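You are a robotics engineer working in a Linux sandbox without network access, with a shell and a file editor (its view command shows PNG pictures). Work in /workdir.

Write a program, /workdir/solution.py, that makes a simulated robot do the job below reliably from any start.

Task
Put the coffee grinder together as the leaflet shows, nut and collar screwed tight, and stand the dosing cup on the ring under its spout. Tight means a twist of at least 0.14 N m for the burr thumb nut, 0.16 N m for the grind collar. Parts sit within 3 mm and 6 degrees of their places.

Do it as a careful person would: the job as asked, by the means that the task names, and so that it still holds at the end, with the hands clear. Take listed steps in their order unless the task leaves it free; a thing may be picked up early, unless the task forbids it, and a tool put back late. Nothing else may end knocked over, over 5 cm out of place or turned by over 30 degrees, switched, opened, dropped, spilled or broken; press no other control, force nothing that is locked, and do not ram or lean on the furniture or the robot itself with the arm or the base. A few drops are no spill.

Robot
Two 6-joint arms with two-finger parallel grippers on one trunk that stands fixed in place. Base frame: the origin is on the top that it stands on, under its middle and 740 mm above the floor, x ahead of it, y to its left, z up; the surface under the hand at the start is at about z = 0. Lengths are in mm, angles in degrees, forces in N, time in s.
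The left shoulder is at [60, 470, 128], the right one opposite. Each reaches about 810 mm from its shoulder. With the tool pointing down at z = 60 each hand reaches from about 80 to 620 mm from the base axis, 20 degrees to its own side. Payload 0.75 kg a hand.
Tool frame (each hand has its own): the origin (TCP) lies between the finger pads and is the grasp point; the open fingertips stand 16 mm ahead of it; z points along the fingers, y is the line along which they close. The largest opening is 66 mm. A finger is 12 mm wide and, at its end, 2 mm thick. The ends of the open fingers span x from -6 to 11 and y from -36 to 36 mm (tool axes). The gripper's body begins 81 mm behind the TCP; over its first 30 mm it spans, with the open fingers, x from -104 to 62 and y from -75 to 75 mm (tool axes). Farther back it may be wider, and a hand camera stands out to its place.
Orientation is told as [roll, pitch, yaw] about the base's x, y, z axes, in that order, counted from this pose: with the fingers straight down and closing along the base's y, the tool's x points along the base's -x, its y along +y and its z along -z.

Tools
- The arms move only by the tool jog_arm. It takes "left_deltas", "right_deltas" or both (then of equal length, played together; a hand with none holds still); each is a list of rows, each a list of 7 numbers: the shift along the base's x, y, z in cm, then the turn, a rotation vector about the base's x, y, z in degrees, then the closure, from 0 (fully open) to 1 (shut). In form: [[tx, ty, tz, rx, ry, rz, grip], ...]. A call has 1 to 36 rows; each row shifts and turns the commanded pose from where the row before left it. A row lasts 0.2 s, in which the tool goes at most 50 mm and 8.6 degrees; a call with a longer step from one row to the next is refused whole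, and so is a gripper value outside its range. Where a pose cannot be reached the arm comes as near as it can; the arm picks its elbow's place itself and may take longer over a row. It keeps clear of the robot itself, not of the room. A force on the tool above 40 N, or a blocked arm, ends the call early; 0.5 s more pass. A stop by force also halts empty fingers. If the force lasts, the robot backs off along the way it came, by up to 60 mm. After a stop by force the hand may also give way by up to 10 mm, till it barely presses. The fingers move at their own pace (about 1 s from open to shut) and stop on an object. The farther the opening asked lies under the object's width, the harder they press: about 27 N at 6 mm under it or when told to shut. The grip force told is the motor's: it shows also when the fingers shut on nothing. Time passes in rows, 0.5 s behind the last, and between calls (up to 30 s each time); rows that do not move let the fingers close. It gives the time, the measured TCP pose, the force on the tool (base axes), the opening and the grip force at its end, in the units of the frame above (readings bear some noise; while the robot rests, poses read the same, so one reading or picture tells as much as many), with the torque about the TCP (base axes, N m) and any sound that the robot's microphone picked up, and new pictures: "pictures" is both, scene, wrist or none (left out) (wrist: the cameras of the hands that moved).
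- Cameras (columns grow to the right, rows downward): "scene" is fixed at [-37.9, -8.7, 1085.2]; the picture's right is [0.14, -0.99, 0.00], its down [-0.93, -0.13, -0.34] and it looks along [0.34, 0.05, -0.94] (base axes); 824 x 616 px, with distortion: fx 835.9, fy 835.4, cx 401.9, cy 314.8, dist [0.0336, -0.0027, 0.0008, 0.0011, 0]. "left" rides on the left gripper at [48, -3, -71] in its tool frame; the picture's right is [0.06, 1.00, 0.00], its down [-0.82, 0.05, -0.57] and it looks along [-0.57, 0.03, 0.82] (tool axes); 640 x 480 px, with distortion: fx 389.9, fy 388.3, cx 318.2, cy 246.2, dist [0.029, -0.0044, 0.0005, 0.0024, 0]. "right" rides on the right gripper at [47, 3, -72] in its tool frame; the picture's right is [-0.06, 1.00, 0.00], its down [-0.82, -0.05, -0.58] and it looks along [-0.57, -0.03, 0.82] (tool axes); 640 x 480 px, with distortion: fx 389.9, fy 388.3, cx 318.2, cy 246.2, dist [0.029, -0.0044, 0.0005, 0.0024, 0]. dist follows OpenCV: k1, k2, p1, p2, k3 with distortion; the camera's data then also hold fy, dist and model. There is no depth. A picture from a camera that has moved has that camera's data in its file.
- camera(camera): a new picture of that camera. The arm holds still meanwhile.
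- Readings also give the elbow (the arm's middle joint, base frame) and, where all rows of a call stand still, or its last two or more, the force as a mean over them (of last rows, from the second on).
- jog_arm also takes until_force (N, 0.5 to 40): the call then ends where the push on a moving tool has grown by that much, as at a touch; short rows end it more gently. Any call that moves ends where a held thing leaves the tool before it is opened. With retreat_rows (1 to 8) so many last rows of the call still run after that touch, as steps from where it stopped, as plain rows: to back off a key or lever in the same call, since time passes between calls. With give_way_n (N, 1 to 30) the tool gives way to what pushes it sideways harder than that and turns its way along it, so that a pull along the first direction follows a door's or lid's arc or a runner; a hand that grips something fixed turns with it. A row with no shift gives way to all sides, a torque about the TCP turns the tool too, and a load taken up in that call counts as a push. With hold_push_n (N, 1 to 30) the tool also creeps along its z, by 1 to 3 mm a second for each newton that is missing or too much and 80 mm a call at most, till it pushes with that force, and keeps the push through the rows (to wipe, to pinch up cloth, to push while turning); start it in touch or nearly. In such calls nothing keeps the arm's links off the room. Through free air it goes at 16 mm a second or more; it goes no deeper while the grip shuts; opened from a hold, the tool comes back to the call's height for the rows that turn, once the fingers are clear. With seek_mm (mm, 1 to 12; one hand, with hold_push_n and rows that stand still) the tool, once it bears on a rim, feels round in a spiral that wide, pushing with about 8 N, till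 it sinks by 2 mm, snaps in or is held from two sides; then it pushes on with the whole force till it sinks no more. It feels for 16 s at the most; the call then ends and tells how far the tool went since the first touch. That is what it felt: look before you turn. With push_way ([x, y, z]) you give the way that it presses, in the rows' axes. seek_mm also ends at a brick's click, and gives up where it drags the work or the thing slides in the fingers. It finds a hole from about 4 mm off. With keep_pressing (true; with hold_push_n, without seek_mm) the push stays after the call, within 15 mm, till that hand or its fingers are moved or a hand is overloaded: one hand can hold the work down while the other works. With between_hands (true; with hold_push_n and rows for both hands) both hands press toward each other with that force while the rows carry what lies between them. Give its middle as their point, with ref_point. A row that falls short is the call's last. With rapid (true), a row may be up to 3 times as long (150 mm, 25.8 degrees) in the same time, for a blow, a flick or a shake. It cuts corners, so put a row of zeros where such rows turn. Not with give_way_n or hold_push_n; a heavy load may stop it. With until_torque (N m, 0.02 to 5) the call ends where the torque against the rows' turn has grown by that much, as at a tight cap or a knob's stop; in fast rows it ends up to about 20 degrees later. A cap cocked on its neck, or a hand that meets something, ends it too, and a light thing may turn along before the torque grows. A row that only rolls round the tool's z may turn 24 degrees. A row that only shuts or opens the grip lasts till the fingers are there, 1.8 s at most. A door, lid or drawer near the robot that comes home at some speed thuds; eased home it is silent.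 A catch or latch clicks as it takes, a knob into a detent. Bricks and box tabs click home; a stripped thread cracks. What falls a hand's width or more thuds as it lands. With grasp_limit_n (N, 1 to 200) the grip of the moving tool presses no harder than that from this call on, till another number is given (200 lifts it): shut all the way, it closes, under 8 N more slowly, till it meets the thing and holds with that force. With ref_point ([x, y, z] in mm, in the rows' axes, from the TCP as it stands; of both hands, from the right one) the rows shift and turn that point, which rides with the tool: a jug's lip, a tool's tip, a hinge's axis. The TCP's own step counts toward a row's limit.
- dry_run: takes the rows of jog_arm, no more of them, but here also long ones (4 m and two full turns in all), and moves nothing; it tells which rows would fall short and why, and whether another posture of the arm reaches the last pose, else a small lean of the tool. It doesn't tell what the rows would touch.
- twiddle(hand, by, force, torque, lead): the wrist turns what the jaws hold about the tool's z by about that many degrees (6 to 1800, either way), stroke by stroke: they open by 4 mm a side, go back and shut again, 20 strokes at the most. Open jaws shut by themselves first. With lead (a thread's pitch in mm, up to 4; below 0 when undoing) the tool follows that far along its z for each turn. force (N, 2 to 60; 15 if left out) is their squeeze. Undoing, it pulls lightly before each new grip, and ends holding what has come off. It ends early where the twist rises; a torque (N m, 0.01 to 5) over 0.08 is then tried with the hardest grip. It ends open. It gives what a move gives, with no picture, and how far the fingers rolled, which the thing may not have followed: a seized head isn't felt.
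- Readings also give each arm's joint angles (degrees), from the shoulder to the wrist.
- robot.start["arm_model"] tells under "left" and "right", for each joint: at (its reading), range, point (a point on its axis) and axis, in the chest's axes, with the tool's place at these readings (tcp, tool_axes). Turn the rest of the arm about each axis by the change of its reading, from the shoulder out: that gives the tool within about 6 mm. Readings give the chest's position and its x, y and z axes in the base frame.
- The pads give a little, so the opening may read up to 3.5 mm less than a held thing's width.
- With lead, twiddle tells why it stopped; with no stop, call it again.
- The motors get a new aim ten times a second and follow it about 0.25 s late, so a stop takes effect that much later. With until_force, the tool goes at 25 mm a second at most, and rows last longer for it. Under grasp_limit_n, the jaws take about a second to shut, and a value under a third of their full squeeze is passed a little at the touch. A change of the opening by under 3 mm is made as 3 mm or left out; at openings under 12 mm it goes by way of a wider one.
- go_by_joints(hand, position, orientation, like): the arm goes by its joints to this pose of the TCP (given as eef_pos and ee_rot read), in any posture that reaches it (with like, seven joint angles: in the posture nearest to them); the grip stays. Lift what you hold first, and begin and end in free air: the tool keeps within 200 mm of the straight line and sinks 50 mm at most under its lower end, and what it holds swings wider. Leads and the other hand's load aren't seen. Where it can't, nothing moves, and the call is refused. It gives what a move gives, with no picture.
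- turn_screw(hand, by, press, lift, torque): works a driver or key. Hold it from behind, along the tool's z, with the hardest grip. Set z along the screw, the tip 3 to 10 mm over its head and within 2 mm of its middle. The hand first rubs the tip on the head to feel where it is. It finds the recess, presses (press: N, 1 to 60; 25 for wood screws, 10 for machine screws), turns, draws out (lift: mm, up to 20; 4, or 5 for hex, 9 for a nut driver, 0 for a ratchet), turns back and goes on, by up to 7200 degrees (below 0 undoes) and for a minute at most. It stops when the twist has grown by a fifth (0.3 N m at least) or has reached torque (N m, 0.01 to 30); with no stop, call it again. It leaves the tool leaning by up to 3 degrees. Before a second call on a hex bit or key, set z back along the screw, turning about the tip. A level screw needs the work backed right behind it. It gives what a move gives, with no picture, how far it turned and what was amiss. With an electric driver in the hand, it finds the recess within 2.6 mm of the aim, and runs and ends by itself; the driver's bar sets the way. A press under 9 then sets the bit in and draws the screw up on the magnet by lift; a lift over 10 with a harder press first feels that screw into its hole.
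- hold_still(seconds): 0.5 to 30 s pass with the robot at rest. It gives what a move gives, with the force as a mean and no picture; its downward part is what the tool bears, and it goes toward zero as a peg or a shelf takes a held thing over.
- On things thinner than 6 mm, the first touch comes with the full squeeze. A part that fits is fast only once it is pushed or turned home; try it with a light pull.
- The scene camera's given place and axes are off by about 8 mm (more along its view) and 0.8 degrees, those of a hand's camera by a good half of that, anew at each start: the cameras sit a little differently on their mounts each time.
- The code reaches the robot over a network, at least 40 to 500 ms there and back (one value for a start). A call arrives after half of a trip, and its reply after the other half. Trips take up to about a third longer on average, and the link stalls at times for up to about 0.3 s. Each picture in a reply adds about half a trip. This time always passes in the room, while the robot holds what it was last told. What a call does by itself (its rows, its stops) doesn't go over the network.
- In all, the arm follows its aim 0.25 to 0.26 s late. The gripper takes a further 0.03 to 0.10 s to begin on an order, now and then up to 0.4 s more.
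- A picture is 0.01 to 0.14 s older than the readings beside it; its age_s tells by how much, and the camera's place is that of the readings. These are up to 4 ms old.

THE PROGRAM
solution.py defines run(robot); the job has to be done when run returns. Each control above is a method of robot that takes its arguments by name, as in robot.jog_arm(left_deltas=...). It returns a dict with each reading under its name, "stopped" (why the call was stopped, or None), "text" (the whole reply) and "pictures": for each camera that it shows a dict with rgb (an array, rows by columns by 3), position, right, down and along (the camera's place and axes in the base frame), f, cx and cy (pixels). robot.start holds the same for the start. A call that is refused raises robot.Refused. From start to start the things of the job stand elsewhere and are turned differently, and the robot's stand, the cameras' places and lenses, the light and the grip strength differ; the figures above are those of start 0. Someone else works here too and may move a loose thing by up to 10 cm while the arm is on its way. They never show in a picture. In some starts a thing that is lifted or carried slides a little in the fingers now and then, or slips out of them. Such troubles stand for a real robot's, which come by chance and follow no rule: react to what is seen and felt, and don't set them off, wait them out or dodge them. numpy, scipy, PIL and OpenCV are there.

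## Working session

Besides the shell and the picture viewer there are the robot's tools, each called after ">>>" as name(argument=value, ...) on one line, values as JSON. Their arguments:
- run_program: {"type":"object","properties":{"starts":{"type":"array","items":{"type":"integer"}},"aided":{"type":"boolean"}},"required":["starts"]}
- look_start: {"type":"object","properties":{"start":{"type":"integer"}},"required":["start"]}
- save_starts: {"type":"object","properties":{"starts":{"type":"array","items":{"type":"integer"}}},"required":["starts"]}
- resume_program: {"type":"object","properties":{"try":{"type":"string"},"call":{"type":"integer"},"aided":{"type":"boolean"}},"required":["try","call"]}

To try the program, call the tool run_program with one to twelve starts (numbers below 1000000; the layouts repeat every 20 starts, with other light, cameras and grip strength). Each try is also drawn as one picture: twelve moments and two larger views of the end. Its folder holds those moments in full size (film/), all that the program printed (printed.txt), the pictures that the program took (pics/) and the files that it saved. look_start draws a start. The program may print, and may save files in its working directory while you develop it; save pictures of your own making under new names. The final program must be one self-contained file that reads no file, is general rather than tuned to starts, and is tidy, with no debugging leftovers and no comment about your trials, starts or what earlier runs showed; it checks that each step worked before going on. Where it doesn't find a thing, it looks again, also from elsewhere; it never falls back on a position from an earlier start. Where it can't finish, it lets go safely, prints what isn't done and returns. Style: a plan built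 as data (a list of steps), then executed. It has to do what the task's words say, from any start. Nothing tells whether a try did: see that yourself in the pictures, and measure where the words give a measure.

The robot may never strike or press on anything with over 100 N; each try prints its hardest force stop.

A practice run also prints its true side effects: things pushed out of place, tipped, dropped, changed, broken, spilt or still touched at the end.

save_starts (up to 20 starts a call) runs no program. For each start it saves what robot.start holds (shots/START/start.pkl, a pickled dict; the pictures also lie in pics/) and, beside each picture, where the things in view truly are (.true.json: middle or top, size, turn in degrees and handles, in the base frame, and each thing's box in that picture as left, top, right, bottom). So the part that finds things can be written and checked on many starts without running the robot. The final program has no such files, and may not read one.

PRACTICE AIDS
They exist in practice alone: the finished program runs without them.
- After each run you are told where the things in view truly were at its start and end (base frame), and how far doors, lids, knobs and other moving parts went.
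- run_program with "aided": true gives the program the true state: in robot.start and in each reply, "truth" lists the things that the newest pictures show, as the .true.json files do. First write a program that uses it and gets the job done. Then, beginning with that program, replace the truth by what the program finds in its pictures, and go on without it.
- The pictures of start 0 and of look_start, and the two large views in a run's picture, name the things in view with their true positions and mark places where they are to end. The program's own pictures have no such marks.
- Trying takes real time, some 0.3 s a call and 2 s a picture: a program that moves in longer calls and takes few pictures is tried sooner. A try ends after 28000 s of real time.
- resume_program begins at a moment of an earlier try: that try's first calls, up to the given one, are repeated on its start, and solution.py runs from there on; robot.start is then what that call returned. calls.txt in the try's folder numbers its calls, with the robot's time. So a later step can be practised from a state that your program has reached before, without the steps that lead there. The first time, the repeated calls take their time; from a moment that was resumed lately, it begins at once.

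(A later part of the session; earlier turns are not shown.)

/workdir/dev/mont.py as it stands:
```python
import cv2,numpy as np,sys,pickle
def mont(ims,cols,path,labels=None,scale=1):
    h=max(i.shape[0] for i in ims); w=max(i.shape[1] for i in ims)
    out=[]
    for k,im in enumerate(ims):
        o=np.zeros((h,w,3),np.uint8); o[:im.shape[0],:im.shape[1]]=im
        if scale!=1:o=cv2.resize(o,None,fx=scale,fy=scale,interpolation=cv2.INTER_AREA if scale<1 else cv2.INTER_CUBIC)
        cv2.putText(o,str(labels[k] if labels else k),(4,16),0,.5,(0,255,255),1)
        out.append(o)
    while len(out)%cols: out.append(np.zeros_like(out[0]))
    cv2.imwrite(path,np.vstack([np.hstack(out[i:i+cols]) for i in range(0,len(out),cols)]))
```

View /workdir/pics/a.png

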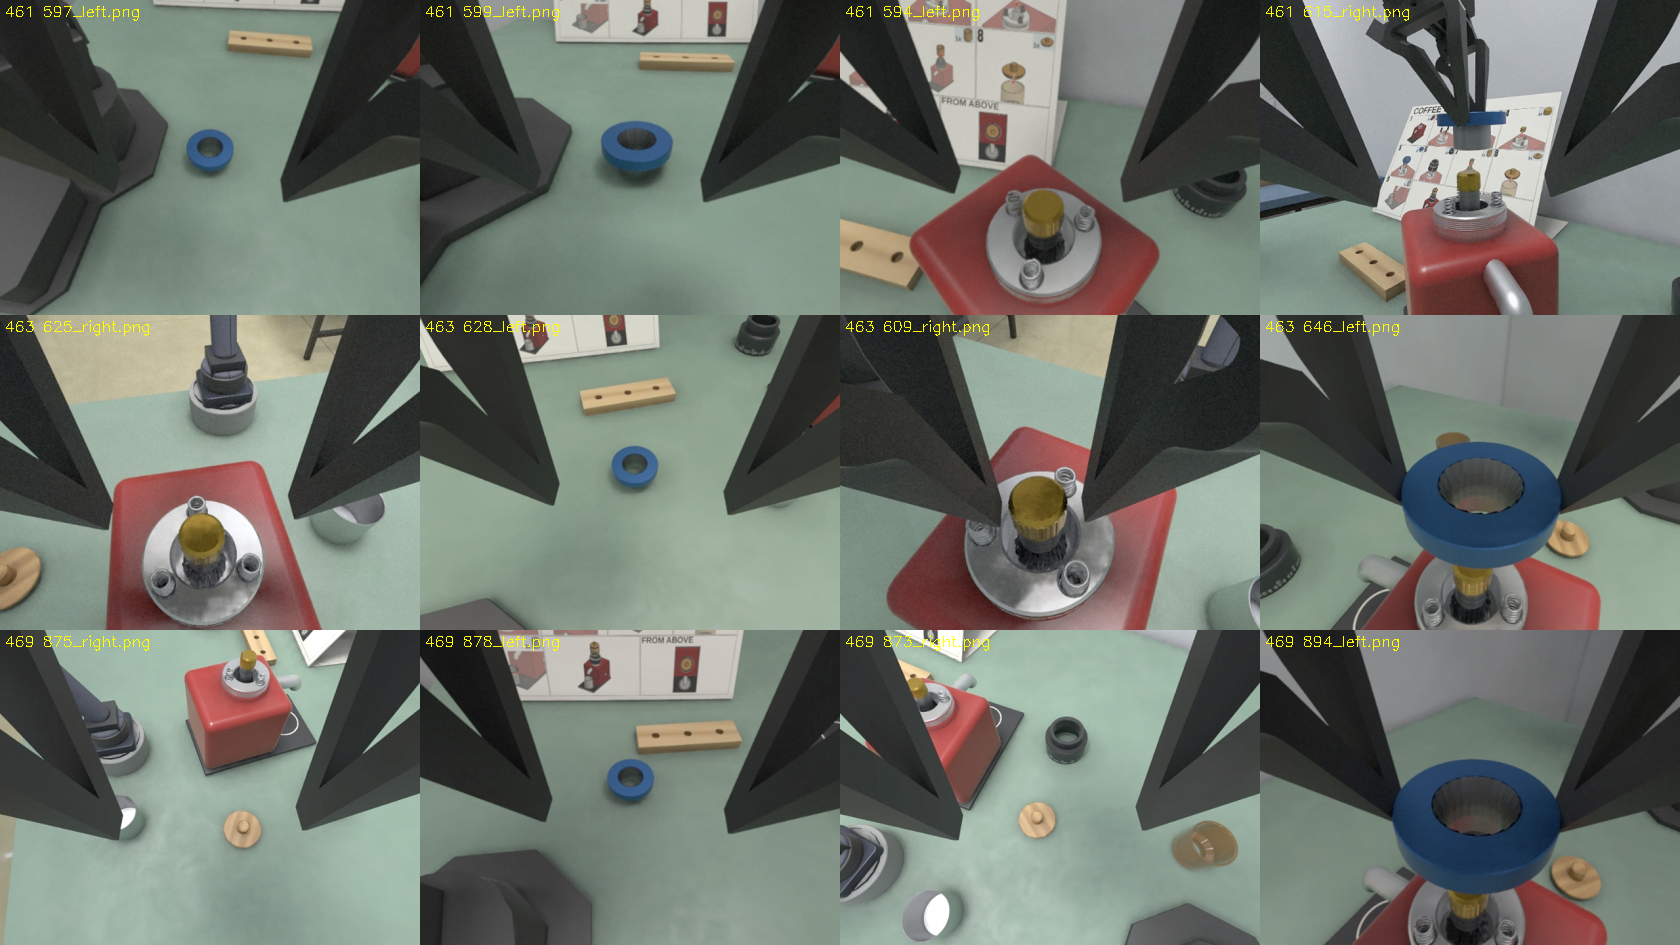

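```bash
cd /workdir; ls runs/075_start469/pics | grep png | sort -n | awk -F_ '$1>700 && $1<880' | tr '\n' ' '; cat dev/m.py | head -20
```

```text
727_right.png 764_right.png 774_right.png 785_right.png 789_left.png 791_left.png 794_left.png 797_left.png 799_left.png 801_left.png 803_left.png 805_left.png 807_left.png 809_left.png 811_left.png 814_right.png 816_right.png 818_right.png 820_right.png 822_right.png 824_right.png 826_right.png 828_right.png 830_right.png 834_left.png 836_left.png 839_left.png 841_left.png 843_left.png 845_left.png 847_left.png 849_left.png 851_left.png 853_left.png 855_left.png 858_right.png 860_right.png 862_right.png 864_right.png 866_right.png 868_right.png 871_right.png 873_right.png 875_right.png 878_left.png "m.py RUN zoom file-prefixes... : montage of a run's pictures, upright"
import sys,glob,cv2,numpy as np
sys.path.insert(0,'/workdir/dev')
from mont import mont
run=glob.glob('/workdir/runs/'+sys.argv[1]+'*')[0];z=float(sys.argv[2]);ims=[];L=[]
for k in sys.argv[3:]:
    f=[f for f in sorted(glob.glob(run+'/pics/%03d_*.png'%int(k)))][0];im=cv2.imread(f)[::-1,::-1];H,W=im.shape[:2];w,h=int(W/z/2),int(H/z/2);cy=H//2+(30 if z>1.2 else 0);im=im[cy-h:cy+h,W//2-w:W//2+w]
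    ims.append(cv2.resize((255*(im/255.)**.75).astype(np.uint8),(512,384),interpolation=cv2.INTER_CUBIC));L.append(f.split('/')[-1])
mont(ims,3,'/workdir/pics/a.png',labels=L)
```

```bash
cd /workdir; python3 dev/m.py 075_start469 1 764 774 785 789 791 794
```

```text
(no output)
```

View /workdir/pics/a.png

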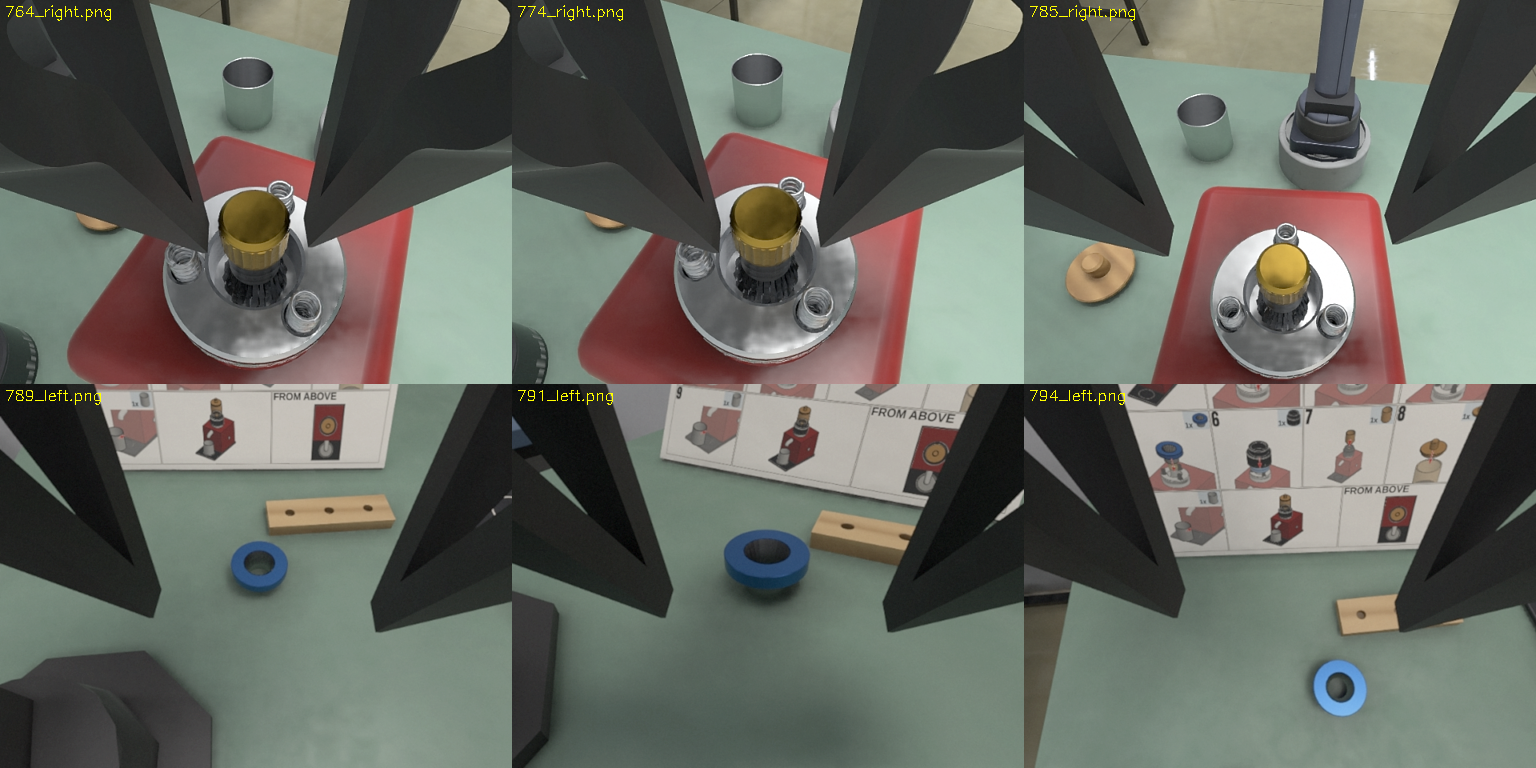

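```bash
cd /workdir; cmp solution.py dev/final_g.py && echo same
```

```text
same
```

>>> run_program(starts=[462,464,471,472,476,477,478,479,487,488,494,495])

```text
start 462: the program ran to its end; ended at 1915 s after 1099 calls; force stops 0; side effects: none; picture: runs/076_start462/film.png
truly, at the start (base frame, mm): coffee grinder middle [280.0, 3.0, 85.0], turned -84.0 degrees; burr spring middle [400.0, 246.0, 13.0], turned -124.0 degrees; burr spring middle [247.0, 252.0, 13.0], turned -135.0 degrees; burr spring middle [483.0, -44.0, 13.0], turned 105.0 degrees; cone burr middle [382.0, 175.0, 17.0], turned 143.0 degrees; ring burr middle [224.0, 177.0, 15.0], turned 127.0 degrees; bean hopper middle [180.0, -170.0, 34.0], turned 78.0 degrees; hopper lid middle [41.0, -290.0, 14.0], turned -1.0 degrees; dosing cup middle [78.0, -93.0, 29.0], turned -10.0 degrees; burr thumb nut middle [278.0, 465.0, 8.0], turned 140.0 degrees; grind collar middle [285.0, -370.0, 26.0], turned -22.0 degrees; spring block middle [320.0, 225.0, 8.0], turned -90.0 degrees; grinder leaflet middle [547.0, 327.0, 133.0], turned -91.0 degrees
truly, at the end (base frame, mm): coffee grinder middle [280.0, 3.0, 85.0], turned -84.0 degrees; bean hopper middle [308.0, 6.0, 211.0], turned 74.0 degrees; hopper lid middle [307.0, 7.0, 252.0], turned -147.0 degrees; dosing cup middle [216.0, -4.0, 39.0], turned -86.0 degrees; grind collar middle [308.0, 6.0, 163.0], turned 50.0 degrees; spring block middle [320.0, 225.0, 8.0], turned -90.0 degrees; grinder leaflet middle [547.0, 327.0, 133.0], turned -91.0 degrees
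The grinder is assembled and the cup stands under its spout.

start 464: the program ran to its end; ended at 1951 s after 1144 calls; force stops 0; side effects: none; picture: runs/076_start464/film.png
truly, at the start (base frame, mm): coffee grinder middle [201.0, 65.0, 85.0], turned 179.0 degrees; burr spring middle [-5.0, 256.0, 13.0], turned -105.0 degrees; burr spring middle [61.0, 224.0, 13.0], turned 119.0 degrees; burr spring middle [157.0, 210.0, 13.0], turned 74.0 degrees; cone burr middle [213.0, -146.0, 17.0], turned 89.0 degrees; ring burr middle [224.0, 423.0, 15.0], turned 59.0 degrees; bean hopper middle [284.0, -333.0, 34.0], turned 44.0 degrees; hopper lid middle [115.0, -217.0, 14.0], turned -100.0 degrees; dosing cup middle [123.0, -122.0, 29.0], turned 113.0 degrees; burr thumb nut middle [181.0, 354.0, 8.0], turned -63.0 degrees; grind collar middle [385.0, -203.0, 26.0], turned 163.0 degrees; spring block middle [270.0, 275.0, 8.0], turned -90.0 degrees; grinder leaflet middle [494.0, 249.0, 133.0], turned -84.0 degrees
truly, at the end (base frame, mm): coffee grinder middle [202.0, 65.0, 85.0], turned 179.0 degrees; bean hopper middle [201.0, 37.0, 211.0], turned 86.0 degrees; hopper lid middle [201.0, 37.0, 252.0], turned -101.0 degrees; dosing cup middle [203.0, 130.0, 39.0], turned 51.0 degrees; grind collar middle [201.0, 37.0, 163.0], turned -134.0 degrees; spring block middle [270.0, 275.0, 8.0], turned -90.0 degrees; grinder leaflet middle [494.0, 249.0, 133.0], turned -84.0 degrees
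The grinder is assembled and the cup stands under its spout.

start 471: the program ran to its end; ended at 1969 s after 1125 calls; force stops 0; side effects: none; picture: runs/076_start471/film.png
truly, at the start (base frame, mm): coffee grinder middle [325.0, 117.0, 85.0], turned 92.0 degrees; burr spring middle [180.0, 73.0, 13.0], turned 104.0 degrees; burr spring middle [297.0, 227.0, 13.0], turned 58.0 degrees; burr spring middle [447.0, 217.0, 13.0], turned -178.0 degrees; cone burr middle [193.0, 280.0, 17.0], turned 106.0 degrees; ring burr middle [290.0, 296.0, 15.0], turned 128.0 degrees; bean hopper middle [444.0, -182.0, 34.0], turned -28.0 degrees; hopper lid middle [503.0, 40.0, 14.0], turned -49.0 degrees; dosing cup middle [170.0, -30.0, 29.0], turned -53.0 degrees; burr thumb nut middle [59.0, 298.0, 8.0], turned 11.0 degrees; grind collar middle [330.0, -195.0, 26.0], turned 98.0 degrees; spring block middle [370.0, 275.0, 8.0], turned -90.0 degrees; grinder leaflet middle [606.0, 360.0, 133.0], turned -92.0 degrees
truly, at the end (base frame, mm): coffee grinder middle [325.0, 116.0, 85.0], turned 91.0 degrees; bean hopper middle [297.0, 116.0, 211.0], turned 64.0 degrees; hopper lid middle [298.0, 116.0, 252.0], turned -40.0 degrees; dosing cup middle [391.0, 117.0, 39.0], turned 176.0 degrees; grind collar middle [297.0, 115.0, 163.0], turned 108.0 degrees; spring block middle [370.0, 275.0, 8.0], turned -90.0 degrees; grinder leaflet middle [606.0, 360.0, 133.0], turned -92.0 degrees
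The grinder is assembled and the cup stands under its spout.

start 472: the program ran to its end; ended at 1935 s after 1249 calls; force stops 0; side effects: none; picture: runs/076_start472/film.png
truly, at the start (base frame, mm): coffee grinder middle [232.0, 35.0, 85.0], turned -90.0 degrees; burr spring middle [384.0, 141.0, 13.0], turned -1.0 degrees; burr spring middle [428.0, 269.0, 13.0], turned -61.0 degrees; burr spring middle [415.0, 374.0, 13.0], turned -26.0 degrees; cone burr middle [67.0, 40.0, 17.0], turned 175.0 degrees; ring burr middle [217.0, 256.0, 15.0], turned 62.0 degrees; bean hopper middle [169.0, -86.0, 34.0], turned 112.0 degrees; hopper lid middle [476.0, 7.0, 14.0], turned -7.0 degrees; dosing cup middle [251.0, -265.0, 29.0], turned 35.0 degrees; burr thumb nut middle [39.0, 147.0, 8.0], turned 78.0 degrees; grind collar middle [444.0, -263.0, 26.0], turned -76.0 degrees; spring block middle [320.0, 275.0, 8.0], turned -90.0 degrees; grinder leaflet middle [554.0, 324.0, 133.0], turned -92.0 degrees
truly, at the end (base frame, mm): coffee grinder middle [232.0, 35.0, 85.0], turned -90.0 degrees; bean hopper middle [260.0, 35.0, 211.0], turned 107.0 degrees; hopper lid middle [260.0, 35.0, 252.0], turned -30.0 degrees; dosing cup middle [167.0, 34.0, 39.0], turned 106.0 degrees; grind collar middle [260.0, 35.0, 163.0], turned 8.0 degrees; spring block middle [320.0, 275.0, 8.0], turned -90.0 degrees; grinder leaflet middle [554.0, 324.0, 133.0], turned -92.0 degrees
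The grinder is assembled and the cup stands under its spout.

start 476: the program ran to its end; ended at 2302 s after 1057 calls; force stops 0; side effects: none; picture: runs/076_start476/film.png
truly, at the start (base frame, mm): coffee grinder middle [219.0, 111.0, 85.0], turned -18.0 degrees; burr spring middle [400.0, -85.0, 13.0], turned 1.0 degrees; burr spring middle [385.0, 198.0, 13.0], turned -22.0 degrees; burr spring middle [493.0, 114.0, 13.0], turned -2.0 degrees; cone burr middle [243.0, -110.0, 17.0], turned -8.0 degrees; ring burr middle [394.0, 362.0, 15.0], turned 177.0 degrees; hopper lid middle [633.0, -78.0, 14.0], turned 100.0 degrees; dosing cup middle [419.0, -151.0, 29.0], turned 102.0 degrees; burr thumb nut middle [453.0, 14.0, 8.0], turned 44.0 degrees; grind collar middle [395.0, -283.0, 26.0], turned 30.0 degrees; spring block middle [420.0, 225.0, 8.0], turned -90.0 degrees
truly, at the end (base frame, mm): coffee grinder middle [219.0, 111.0, 85.0], turned -18.0 degrees; burr spring middle [204.0, 132.0, 146.0], turned 85.0 degrees; cone burr middle [228.0, 137.0, 144.0], turned -20.0 degrees; ring burr middle [394.0, 362.0, 15.0], turned 177.0 degrees; bean hopper middle [120.0, -278.0, 34.0], turned -48.0 degrees; hopper lid middle [633.0, -78.0, 14.0], turned 100.0 degrees; dosing cup middle [419.0, -151.0, 29.0], turned 102.0 degrees; burr thumb nut middle [228.0, 137.0, 176.0], turned -57.0 degrees; grind collar middle [395.0, -283.0, 26.0], turned 30.0 degrees; spring block middle [420.0, 225.0, 8.0], turned -90.0 degrees; grinder leaflet middle [584.0, 385.0, 133.0], turned -97.0 degrees
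Not done, as the thumb nut is nowhere to be seen: screw the thumb nut tight on the shaft; set the ring burr on the springs; screw the collar tight over the ring burr; put the hopper into the collar; put the lid on the hopper; stand the cup on the ring under the spout; see that the lid is still on the hopper

start 477: the program ran to its end; ended at 2367 s after 1359 calls; force stops 0; side effects: none; picture: runs/076_start477/film.png
truly, at the start (base frame, mm): coffee grinder middle [433.0, -40.0, 85.0], turned 12.0 degrees; burr spring middle [357.0, 222.0, 13.0], turned 0.0 degrees; burr spring middle [466.0, 166.0, 13.0], turned -117.0 degrees; burr spring middle [264.0, 103.0, 13.0], turned 127.0 degrees; cone burr middle [388.0, 332.0, 17.0], turned 73.0 degrees; ring burr middle [252.0, 418.0, 15.0], turned 48.0 degrees; bean hopper middle [366.0, -218.0, 34.0], turned -133.0 degrees; hopper lid middle [253.0, -57.0, 14.0], turned 5.0 degrees; dosing cup middle [603.0, -169.0, 29.0], turned -115.0 degrees; burr thumb nut middle [311.0, 198.0, 8.0], turned 145.0 degrees; grind collar middle [373.0, -345.0, 26.0], turned -94.0 degrees; spring block middle [420.0, 225.0, 8.0], turned -90.0 degrees; grinder leaflet middle [620.0, 361.0, 133.0], turned -82.0 degrees
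truly, at the end (base frame, mm): coffee grinder middle [432.0, -42.0, 85.0], turned 12.0 degrees; bean hopper middle [426.0, -15.0, 211.0], turned -117.0 degrees; hopper lid middle [426.0, -15.0, 252.0], turned 59.0 degrees; dosing cup middle [445.0, -105.0, 39.0], turned -47.0 degrees; grind collar middle [427.0, -14.0, 163.0], turned -109.0 degrees; spring block middle [420.0, 225.0, 8.0], turned -90.0 degrees
The grinder is assembled and the cup stands under its spout.

start 478: the program ran to its end; ended at 1730 s after 1190 calls; force stops 0; side effects: none; picture: runs/076_start478/film.png
truly, at the start (base frame, mm): coffee grinder middle [244.0, 27.0, 85.0], turned 95.0 degrees; burr spring middle [501.0, 349.0, 13.0], turned 27.0 degrees; burr spring middle [311.0, 249.0, 13.0], turned 88.0 degrees; burr spring middle [363.0, 333.0, 13.0], turned -38.0 degrees; cone burr middle [166.0, 280.0, 17.0], turned 132.0 degrees; ring burr middle [238.0, 490.0, 15.0], turned -25.0 degrees; bean hopper middle [477.0, -161.0, 34.0], turned 46.0 degrees; hopper lid middle [239.0, -226.0, 14.0], turned 96.0 degrees; dosing cup middle [432.0, 118.0, 29.0], turned -37.0 degrees; burr thumb nut middle [477.0, 253.0, 8.0], turned -108.0 degrees; grind collar middle [477.0, -2.0, 26.0], turned -45.0 degrees; spring block middle [420.0, 325.0, 8.0], turned -90.0 degrees; grinder leaflet middle [644.0, 367.0, 133.0], turned -94.0 degrees
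truly, at the end (base frame, mm): coffee grinder middle [244.0, 28.0, 85.0], turned 95.0 degrees; bean hopper middle [216.0, 25.0, 211.0], turned 83.0 degrees; hopper lid middle [217.0, 25.0, 252.0], turned 119.0 degrees; dosing cup middle [309.0, 34.0, 39.0], turned -158.0 degrees; grind collar middle [216.0, 25.0, 163.0], turned -58.0 degrees; spring block middle [420.0, 325.0, 8.0], turned -90.0 degrees
The grinder is assembled and the cup stands under its spout.

start 479: the program ran to its end; ended at 1981 s after 1181 calls; force stops 0; side effects: none; picture: runs/076_start479/film.png
truly, at the start (base frame, mm): coffee grinder middle [282.0, 87.0, 85.0], turned -85.0 degrees; burr spring middle [345.0, 356.0, 13.0], turned -30.0 degrees; burr spring middle [418.0, 136.0, 13.0], turned 121.0 degrees; burr spring middle [423.0, 92.0, 13.0], turned 87.0 degrees; cone burr middle [242.0, 415.0, 17.0], turned 30.0 degrees; ring burr middle [315.0, 272.0, 15.0], turned 82.0 degrees; bean hopper middle [501.0, -270.0, 34.0], turned -131.0 degrees; hopper lid middle [356.0, -147.0, 14.0], turned -33.0 degrees; dosing cup middle [242.0, -89.0, 29.0], turned 118.0 degrees; burr thumb nut middle [495.0, 185.0, 8.0], turned -70.0 degrees; grind collar middle [492.0, -70.0, 26.0], turned -176.0 degrees; spring block middle [420.0, 275.0, 8.0], turned -90.0 degrees; grinder leaflet middle [643.0, 306.0, 133.0], turned -88.0 degrees
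truly, at the end (base frame, mm): coffee grinder middle [282.0, 88.0, 85.0], turned -85.0 degrees; bean hopper middle [310.0, 90.0, 211.0], turned -148.0 degrees; hopper lid middle [310.0, 89.0, 252.0], turned -82.0 degrees; dosing cup middle [216.0, 82.0, 39.0], turned -168.0 degrees; grind collar middle [310.0, 90.0, 163.0], turned -165.0 degrees; spring block middle [420.0, 275.0, 8.0], turned -90.0 degrees
The grinder is assembled and the cup stands under its spout.

start 487: the program ran to its end; ended at 2259 s after 1101 calls; force stops 0; side effects: none; picture: runs/076_start487/film.png
truly, at the start (base frame, mm): coffee grinder middle [236.0, 122.0, 85.0], turned -83.0 degrees; burr spring middle [351.0, 1.0, 13.0], turned 18.0 degrees; burr spring middle [263.0, 412.0, 13.0], turned -123.0 degrees; burr spring middle [74.0, 186.0, 13.0], turned 146.0 degrees; cone burr middle [403.0, 187.0, 17.0], turned -166.0 degrees; ring burr middle [255.0, 509.0, 15.0], turned 93.0 degrees; bean hopper middle [296.0, -283.0, 34.0], turned -1.0 degrees; hopper lid middle [390.0, -142.0, 14.0], turned 74.0 degrees; dosing cup middle [459.0, 21.0, 29.0], turned 126.0 degrees; burr thumb nut middle [232.0, 294.0, 8.0], turned 71.0 degrees; grind collar middle [274.0, -130.0, 26.0], turned -81.0 degrees; spring block middle [320.0, 325.0, 8.0], turned -90.0 degrees; grinder leaflet middle [555.0, 370.0, 133.0], turned -91.0 degrees
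truly, at the end (base frame, mm): coffee grinder middle [235.0, 125.0, 85.0], turned -85.0 degrees; bean hopper middle [262.0, 127.0, 211.0], turned 117.0 degrees; hopper lid middle [262.0, 127.0, 252.0], turned 169.0 degrees; dosing cup middle [171.0, 117.0, 39.0], turned 101.0 degrees; grind collar middle [263.0, 127.0, 163.0], turned -57.0 degrees; spring block middle [320.0, 325.0, 8.0], turned -90.0 degrees; grinder leaflet middle [555.0, 370.0, 133.0], turned -91.0 degrees
The grinder is assembled and the cup stands under its spout.

start 488: the program ran to its end; ended at 2142 s after 1172 calls; force stops 0; side effects: none; picture: runs/076_start488/film.png
truly, at the start (base frame, mm): coffee grinder middle [281.0, 126.0, 85.0], turned -99.0 degrees; burr spring middle [131.0, 157.0, 13.0], turned -73.0 degrees; burr spring middle [420.0, 255.0, 13.0], turned 22.0 degrees; cone burr middle [455.0, 39.0, 17.0], turned 111.0 degrees; ring burr middle [219.0, 335.0, 15.0], turned 49.0 degrees; bean hopper middle [473.0, -166.0, 34.0], turned -17.0 degrees; hopper lid middle [192.0, -186.0, 14.0], turned -132.0 degrees; dosing cup middle [336.0, -13.0, 29.0], turned 95.0 degrees; burr thumb nut middle [310.0, -83.0, 8.0], turned 39.0 degrees; grind collar middle [335.0, -178.0, 26.0], turned 108.0 degrees; spring block middle [370.0, 325.0, 8.0], turned -90.0 degrees; grinder leaflet middle [592.0, 385.0, 133.0], turned -88.0 degrees
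truly, at the end (base frame, mm): coffee grinder middle [281.0, 125.0, 85.0], turned -99.0 degrees; bean hopper middle [308.0, 122.0, 211.0], turned -38.0 degrees; hopper lid middle [308.0, 122.0, 252.0], turned -105.0 degrees; dosing cup middle [217.0, 136.0, 39.0], turned 61.0 degrees; grind collar middle [308.0, 121.0, 163.0], turned 129.0 degrees; spring block middle [370.0, 325.0, 8.0], turned -90.0 degrees; grinder leaflet middle [592.0, 385.0, 133.0], turned -88.0 degrees
The grinder is assembled and the cup stands under its spout.

start 494: the program ran to its end; ended at 1805 s after 1215 calls; force stops 0; side effects: none; picture: runs/076_start494/film.png
truly, at the start (base frame, mm): coffee grinder middle [488.0, -73.0, 85.0], turned 130.0 degrees; burr spring middle [293.0, 129.0, 13.0], turned -112.0 degrees; burr spring middle [501.0, 285.0, 13.0], turned -179.0 degrees; burr spring middle [350.0, 194.0, 13.0], turned 152.0 degrees; cone burr middle [511.0, 359.0, 17.0], turned 179.0 degrees; ring burr middle [132.0, 289.0, 15.0], turned 175.0 degrees; bean hopper middle [485.0, -375.0, 34.0], turned -147.0 degrees; hopper lid middle [537.0, -248.0, 14.0], turned -136.0 degrees; dosing cup middle [130.0, -211.0, 29.0], turned 93.0 degrees; burr thumb nut middle [259.0, 50.0, 8.0], turned -161.0 degrees; grind collar middle [197.0, -90.0, 26.0], turned -165.0 degrees; spring block middle [420.0, 225.0, 8.0], turned -90.0 degrees
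truly, at the end (base frame, mm): coffee grinder middle [488.0, -73.0, 85.0], turned 130.0 degrees; bean hopper middle [466.0, -92.0, 211.0], turned -118.0 degrees; hopper lid middle [466.0, -92.0, 252.0], turned -122.0 degrees; dosing cup middle [538.0, -32.0, 39.0], turned 115.0 degrees; grind collar middle [466.0, -91.0, 163.0], turned -156.0 degrees; spring block middle [420.0, 225.0, 8.0], turned -90.0 degrees
The grinder is assembled and the cup stands under its spout.

start 495: the program ran to its end; ended at 2137 s after 944 calls; force stops 0; side effects: none; picture: runs/076_start495/film.png
truly, at the start (base frame, mm): coffee grinder middle [241.0, -151.0, 85.0], turned -75.0 degrees; burr spring middle [314.0, 224.0, 13.0], turned -35.0 degrees; burr spring middle [342.0, 125.0, 13.0], turned 92.0 degrees; burr spring middle [357.0, 284.0, 13.0], turned -156.0 degrees; cone burr middle [170.0, 169.0, 17.0], turned 113.0 degrees; ring burr middle [458.0, 37.0, 15.0], turned -68.0 degrees; bean hopper middle [462.0, -235.0, 34.0], turned 96.0 degrees; hopper lid middle [230.0, -304.0, 14.0], turned -173.0 degrees; dosing cup middle [427.0, -135.0, 29.0], turned -180.0 degrees; burr thumb nut middle [351.0, 1.0, 8.0], turned 79.0 degrees; grind collar middle [335.0, -365.0, 26.0], turned -19.0 degrees; spring block middle [420.0, 175.0, 8.0], turned -90.0 degrees; grinder leaflet middle [579.0, 310.0, 133.0], turned -91.0 degrees
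truly, at the end (base frame, mm): coffee grinder middle [241.0, -151.0, 85.0], turned -75.0 degrees; burr spring middle [251.0, -127.0, 146.0], turned 24.0 degrees; burr spring middle [292.0, -138.0, 146.0], turned 163.0 degrees; burr spring middle [262.0, -167.0, 146.0], turned -77.0 degrees; cone burr middle [268.0, -144.0, 144.0], turned 104.0 degrees; ring burr middle [458.0, 37.0, 15.0], turned -68.0 degrees; bean hopper middle [462.0, -235.0, 34.0], turned 96.0 degrees; hopper lid middle [230.0, -304.0, 14.0], turned -173.0 degrees; dosing cup middle [427.0, -135.0, 29.0], turned -180.0 degrees; burr thumb nut middle [268.0, -144.0, 176.0], turned -31.0 degrees; grind collar middle [335.0, -365.0, 26.0], turned -19.0 degrees; grinder leaflet middle [579.0, 310.0, 133.0], turned -91.0 degrees; spring block middle [420.0, 175.0, 8.0], turned -90.0 degrees
Not done, as the thumb nut is nowhere to be seen: screw the thumb nut tight on the shaft; set the ring burr on the springs; screw the collar tight over the ring burr; put the hopper into the collar; put the lid on the hopper; stand the cup on the ring under the spout; see that the lid is still on the hopper
```

```bash
cd /workdir; for s in 476 495; do echo $s; ls runs/076_start$s/pics | grep png | sort -n | awk -F_ '$1>215' | sed 's/_left.png/L/;s/_right.png/R/' | tr '\n' ' '; echo; done; cat dev/off.py | head -60
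```

```text
476
223L 229L 231L 233L 235L 240L 242L 246L 248L 250L 253R 256L 270L 275L 277L 279L 282L 286L 288L 295L 297L 300L 302R 306L 313L 319L 321L 323L 326L 328L 330L 332L 334L 336L 339R 342R 344R 346R 348R 350R 352R 354R 357R 360L 362L 364L 366L 368L 370L 373L 375L 378R 380R 382R 384R 386R 388R 390R 394L 396L 398L 401R 403R 405R 408L 411L 413L 416R 418R 420R 423L 425L 427L 430L 432L 434L 436L 438L 440L 443R 445R 447R 450R 452R 454R 456R 458R 460R 463L 465L 467L 469L 472L 474L 476L 478L 481R 483R 485R 487R 489R 491R 493R 497L 499L 501L 504R 506R 508R 511L 513L 515L 519R 521R 523R 526L 528L 530L 532L 534L 536L 538L 540L 542L 546R 548R 550R 552R 554R 556R 558R 560R 562R 565L 567L 570L 572L 574L 576L 578L 580L 583R 585R 587R 589R 591R 593R 595R 599L 601L 603L 606R 608R 610R 613L 615L 617L 620R 622R 624R 628L 630L 632L 634L 636L 638L 640L 642L 644L 647R 649R 651R 653R 656R 658R 660R 662R 664R 667L 669L 671L 673L 675L 677L 679L 681L 684R 686R 689R 691R 693R 695R 697R 700L 702L 704L 707R 709R 711R 714L 716L 718L 722R 724R 726R 729L 731L 733L 735L 737L 739L 741L 743L 745L 748R 750R 752R 754R 757R 759R 761R 763R 765R 768L 770L 772L 774L 776L 778L 780L 782L 785R 787R 789R 791R 794R 796R 798R 801L 803L 805L 808R 810R 812R 815L 817L 819L 822R 824R 826R 829L 832L 834L 836L 838L 840L 842L 844L 846L 849R 851R 853R 855R 857R 859R 861R 863R 865R 868L 870L 873L 875L 877L 879L 881L 883L 886R 888R 890R 892R 894R 896R 898R 901L 903L 905L 908R 910R 912R 916L 918L 920L 923R 925R 927R 930L 932L 934L 936L 938L 940L 942L 944L 946L 949R 951R 953R 955R 957R 959R 962R 964R 966R 969L 971L 973L 975L 977L 979L 981L 983L 986R 988R 990R 992R 994R 996R 998R 1001L 1003L 1005L 1009R 1011R 1013R 1016L 1018L 1020L 1023R 1025R 1027R 1030L 1032L 1034L 1036L 1038L 1040L 1042L 1044L 1046L 1049R 1051R 1053R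 1055R 1057R 1060R 1062R 1064R 1066R 1069L 1071L 1073L 1075L 1077L 1079L 1081L 1083L 1086R 1088R 1090R 1092R 1094R 1096R 1098R 1101L 1103L 1105L 1108R 1110R 1113R 1116L 1118L 1120L 1123R 1125R 1127R 
495
218L 219L 224L 229R 231R 233R 237R 240R 247R 249R 251R 254L 257R 267R 273R 275R 277R 279R 284R 288L 290L 292L 296R 298R 300R 302R 304R 306R 310R 312R 314R 318R 320R 323R 326R 329R 331L 334R 342R 348L 350L 352L 354L 357L 359L 361L 363L 365L 368R 370R 372R 375R 377R 379R 381R 383R 385R 388L 390L 393L 395L 397L 399L 401L 403L 406R 408R 410R 413R 415R 417R 419R 422L 424L 426L 429R 431R 434R 437R 439R 441R 444L 446L 448L 450L 452L 455L 457L 459L 461L 464R 466R 468R 470R 472R 474R 477R 479R 481R 484L 486L 488L 490L 492L 494L 496L 498L 502R 504R 506R 508R 510R 512R 514R 517L 519L 521L 525R 527R 529R 532R 534R 536R 539L 541L 543L 545L 547L 549L 552L 554L 556L 559R 561R 563R 565R 567R 569R 571R 573R 575R 579L 581L 583L 585L 587L 589L 591L 593L 596R 598R 600R 602R 604R 607R 609R 612L 614L 616L 619R 621R 623R 626R 628R 630R 633L 635L 638L 640L 642L 644L 646L 648L 650L 653R 655R 657R 659R 661R 663R 665R 668R 670R 673L 675L 677L 679L 681L 683L 685L 687L 690R 692R 694R 696R 698R 700R 703R 706L 708L 710L 713R 715R 717R 720R 722R 724R 727L 729L 731L 733L 735L 738L 740L 742L 744L 747R 749R 751R 753R 755R 757R 759R 761R 763R 766L 768L 770L 772L 775L 777L 779L 781L 784R 786R 788R 790R 792R 794R 796R 799R 801R 803R 806L 808L 811L 814R 816R 818R 821R 823R 825R 828L 830L 832L 834L 836L 838L 840L 842L 844L 847R 850R 852R 854R 856R 858R 860R 862R 864R 867L 869L 871L 873L 875L 877L 879L 881L 884R 886R 888R 890R 893R 895R 897R 900L 902L 904L 907R 909R 911R 914R 916R 918R 921L 923L 925L 927L 929L 931L 933L 935L 938L 941R 943R 945R 947R 949R 951R 953R 955R 957R 960L 962L 964L 966L 968L 970L 972L 974L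 977R 979R 981R 984R 986R 988R 990R 993L 995L 997L 1000R 1002R 1004R 1007R 1009R 1011R 
"rebuilds pictures of a final run (no log) from their camera data"
import sys,glob,json,os;sys.path.insert(0,'/workdir/dev')
import numpy as np,cv2
np.set_printoptions(precision=2,suppress=True,linewidth=190)
def files(run):
    return {int(os.path.basename(f).split('_')[0]):f for f in glob.glob(f'/workdir/runs/{run}/pics/*_[lr]*.json')}
def load(M,run,n):
    f=files(run)[n];d=json.load(open(f));h='left' if 'left' in f else 'right';d['rgb']=cv2.imread(f[:-4]+'png')[...,::-1].copy()
    rig=M.Rig(h);R=np.c_[d['right'],d['down'],d['along']];u,_,v=np.linalg.svd(R);cam=M.frame(u@v,d['position'])
    q=M.posture(M.inv(rig.base)@cam@M.inv(rig.design))
    return M.Picture(d,h,{**M.RESTING,h:q})
def picture(M,W,run,n,opening=66):
    p=load(M,run,n);view=M.inv(W.camera(p))
    for h in M.SIDE:
        rig=W.rigs[h];tool=rig.tool(p.joints[h])
        for hull in M.Fingers(opening if h==p.hand else 66).hulls():p.hide(p.free,M.apply(view@tool,hull),4)
        for c in M.limb_balls(rig.frames(p.joints[h]))[0][:9 if h==p.hand else None]:p.hide(p.free,M.apply(view,c+32*M.CUBE),4)
        if h!=p.hand:p.hide(p.free,M.apply(view@tool,M.GRIPPER_BODY),4)
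    return p
def wake(M,run):
    W=M.World();ns=sorted(k for k in files(run) if k)
    for i in (0,2):
        h=load(M,run,ns[i]).hand;place=M.Place(M.Fingers(0),np.eye(4),M.spread(.02,.02,.02,.02),hand=h)
        for n,o,depths in ((ns[i],66,(-12,-6,0,6,12)),(ns[i+1],20,(0,))):
            p=load(M,run,n);seen,cov=W.expect(p,place)
            fit=M.locate(p,M.Fingers(o),[M.shift(d*M.Z)@seen for d in depths],cov,keep=5)
            if fit and fit.support>.45:W.record(p,place,fit);W.adjust()
    return W,ns[4:]
def stock(M,run):
    W,ns=wake(M,run);P=[picture(M,W,run,n) for n in ns[:18]]
    M.find(W,P,W.grinder)
    for t in W.things.values():
        if not t.place:M.find(W,P,t)
    M.find_wall(W,P);return W,P
if __name__=='__main__':
    import lib as M;M.note=lambda *a:print(*a) if a[1:2]==('leaflet',) else None
    W,P=stock(M,sys.argv[1]);print(W.wall)
    for t in W.things.values():print(t.name,t.place and (t.place.pose[:3,3],round(M.bearing(t.place.pose[:3,0]))))
```

```bash
cd /workdir; python3 dev/m.py 076_start495 1.6 320 323 326 329 331 334 342 348 350 352 354 357; cp pics/a.png pics/b.png;  python3 dev/m.py 076_start476 1.6 297 300 302 306 313 319 321 323 326 328 330 332; sed -n 290,335p runs/076_start495/calls.txt | tr '\n' ';'
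```

```text
290 638.2 s jog_arm;291 639.5 s jog_arm;292 641.2 s jog_arm;293 645.6 s jog_arm;294 650.7 s jog_arm;295 652.8 s jog_arm;296 653.8 s jog_arm;297 656.2 s jog_arm;298 658.3 s jog_arm;299 659.4 s go_by_joints;300 662.3 s jog_arm;301 665.3 s jog_arm;302 666.4 s jog_arm;303 671.0 s jog_arm;304 672.1 s jog_arm;305 675.3 s jog_arm;306 676.4 s jog_arm;307 680.9 s jog_arm;308 681.9 s jog_arm;309 685.0 s jog_arm;310 686.0 s jog_arm;311 689.1 s jog_arm;312 690.2 s jog_arm;313 694.2 s jog_arm;314 695.3 s jog_arm;315 700.7 s jog_arm;316 701.8 s jog_arm;317 704.2 s jog_arm;318 705.3 s jog_arm;319 707.8 s jog_arm;320 709.4 s jog_arm;321 710.5 s jog_arm;322 715.1 s jog_arm;323 716.2 s jog_arm;324 719.4 s jog_arm;325 720.5 s jog_arm;326 725.0 s jog_arm;327 726.0 s jog_arm;328 729.1 s jog_arm;329 730.1 s jog_arm;330 733.2 s jog_arm;331 734.2 s jog_arm;332 738.3 s jog_arm;333 739.4 s jog_arm;334 744.9 s jog_arm;335 745.9 s jog_arm;
```

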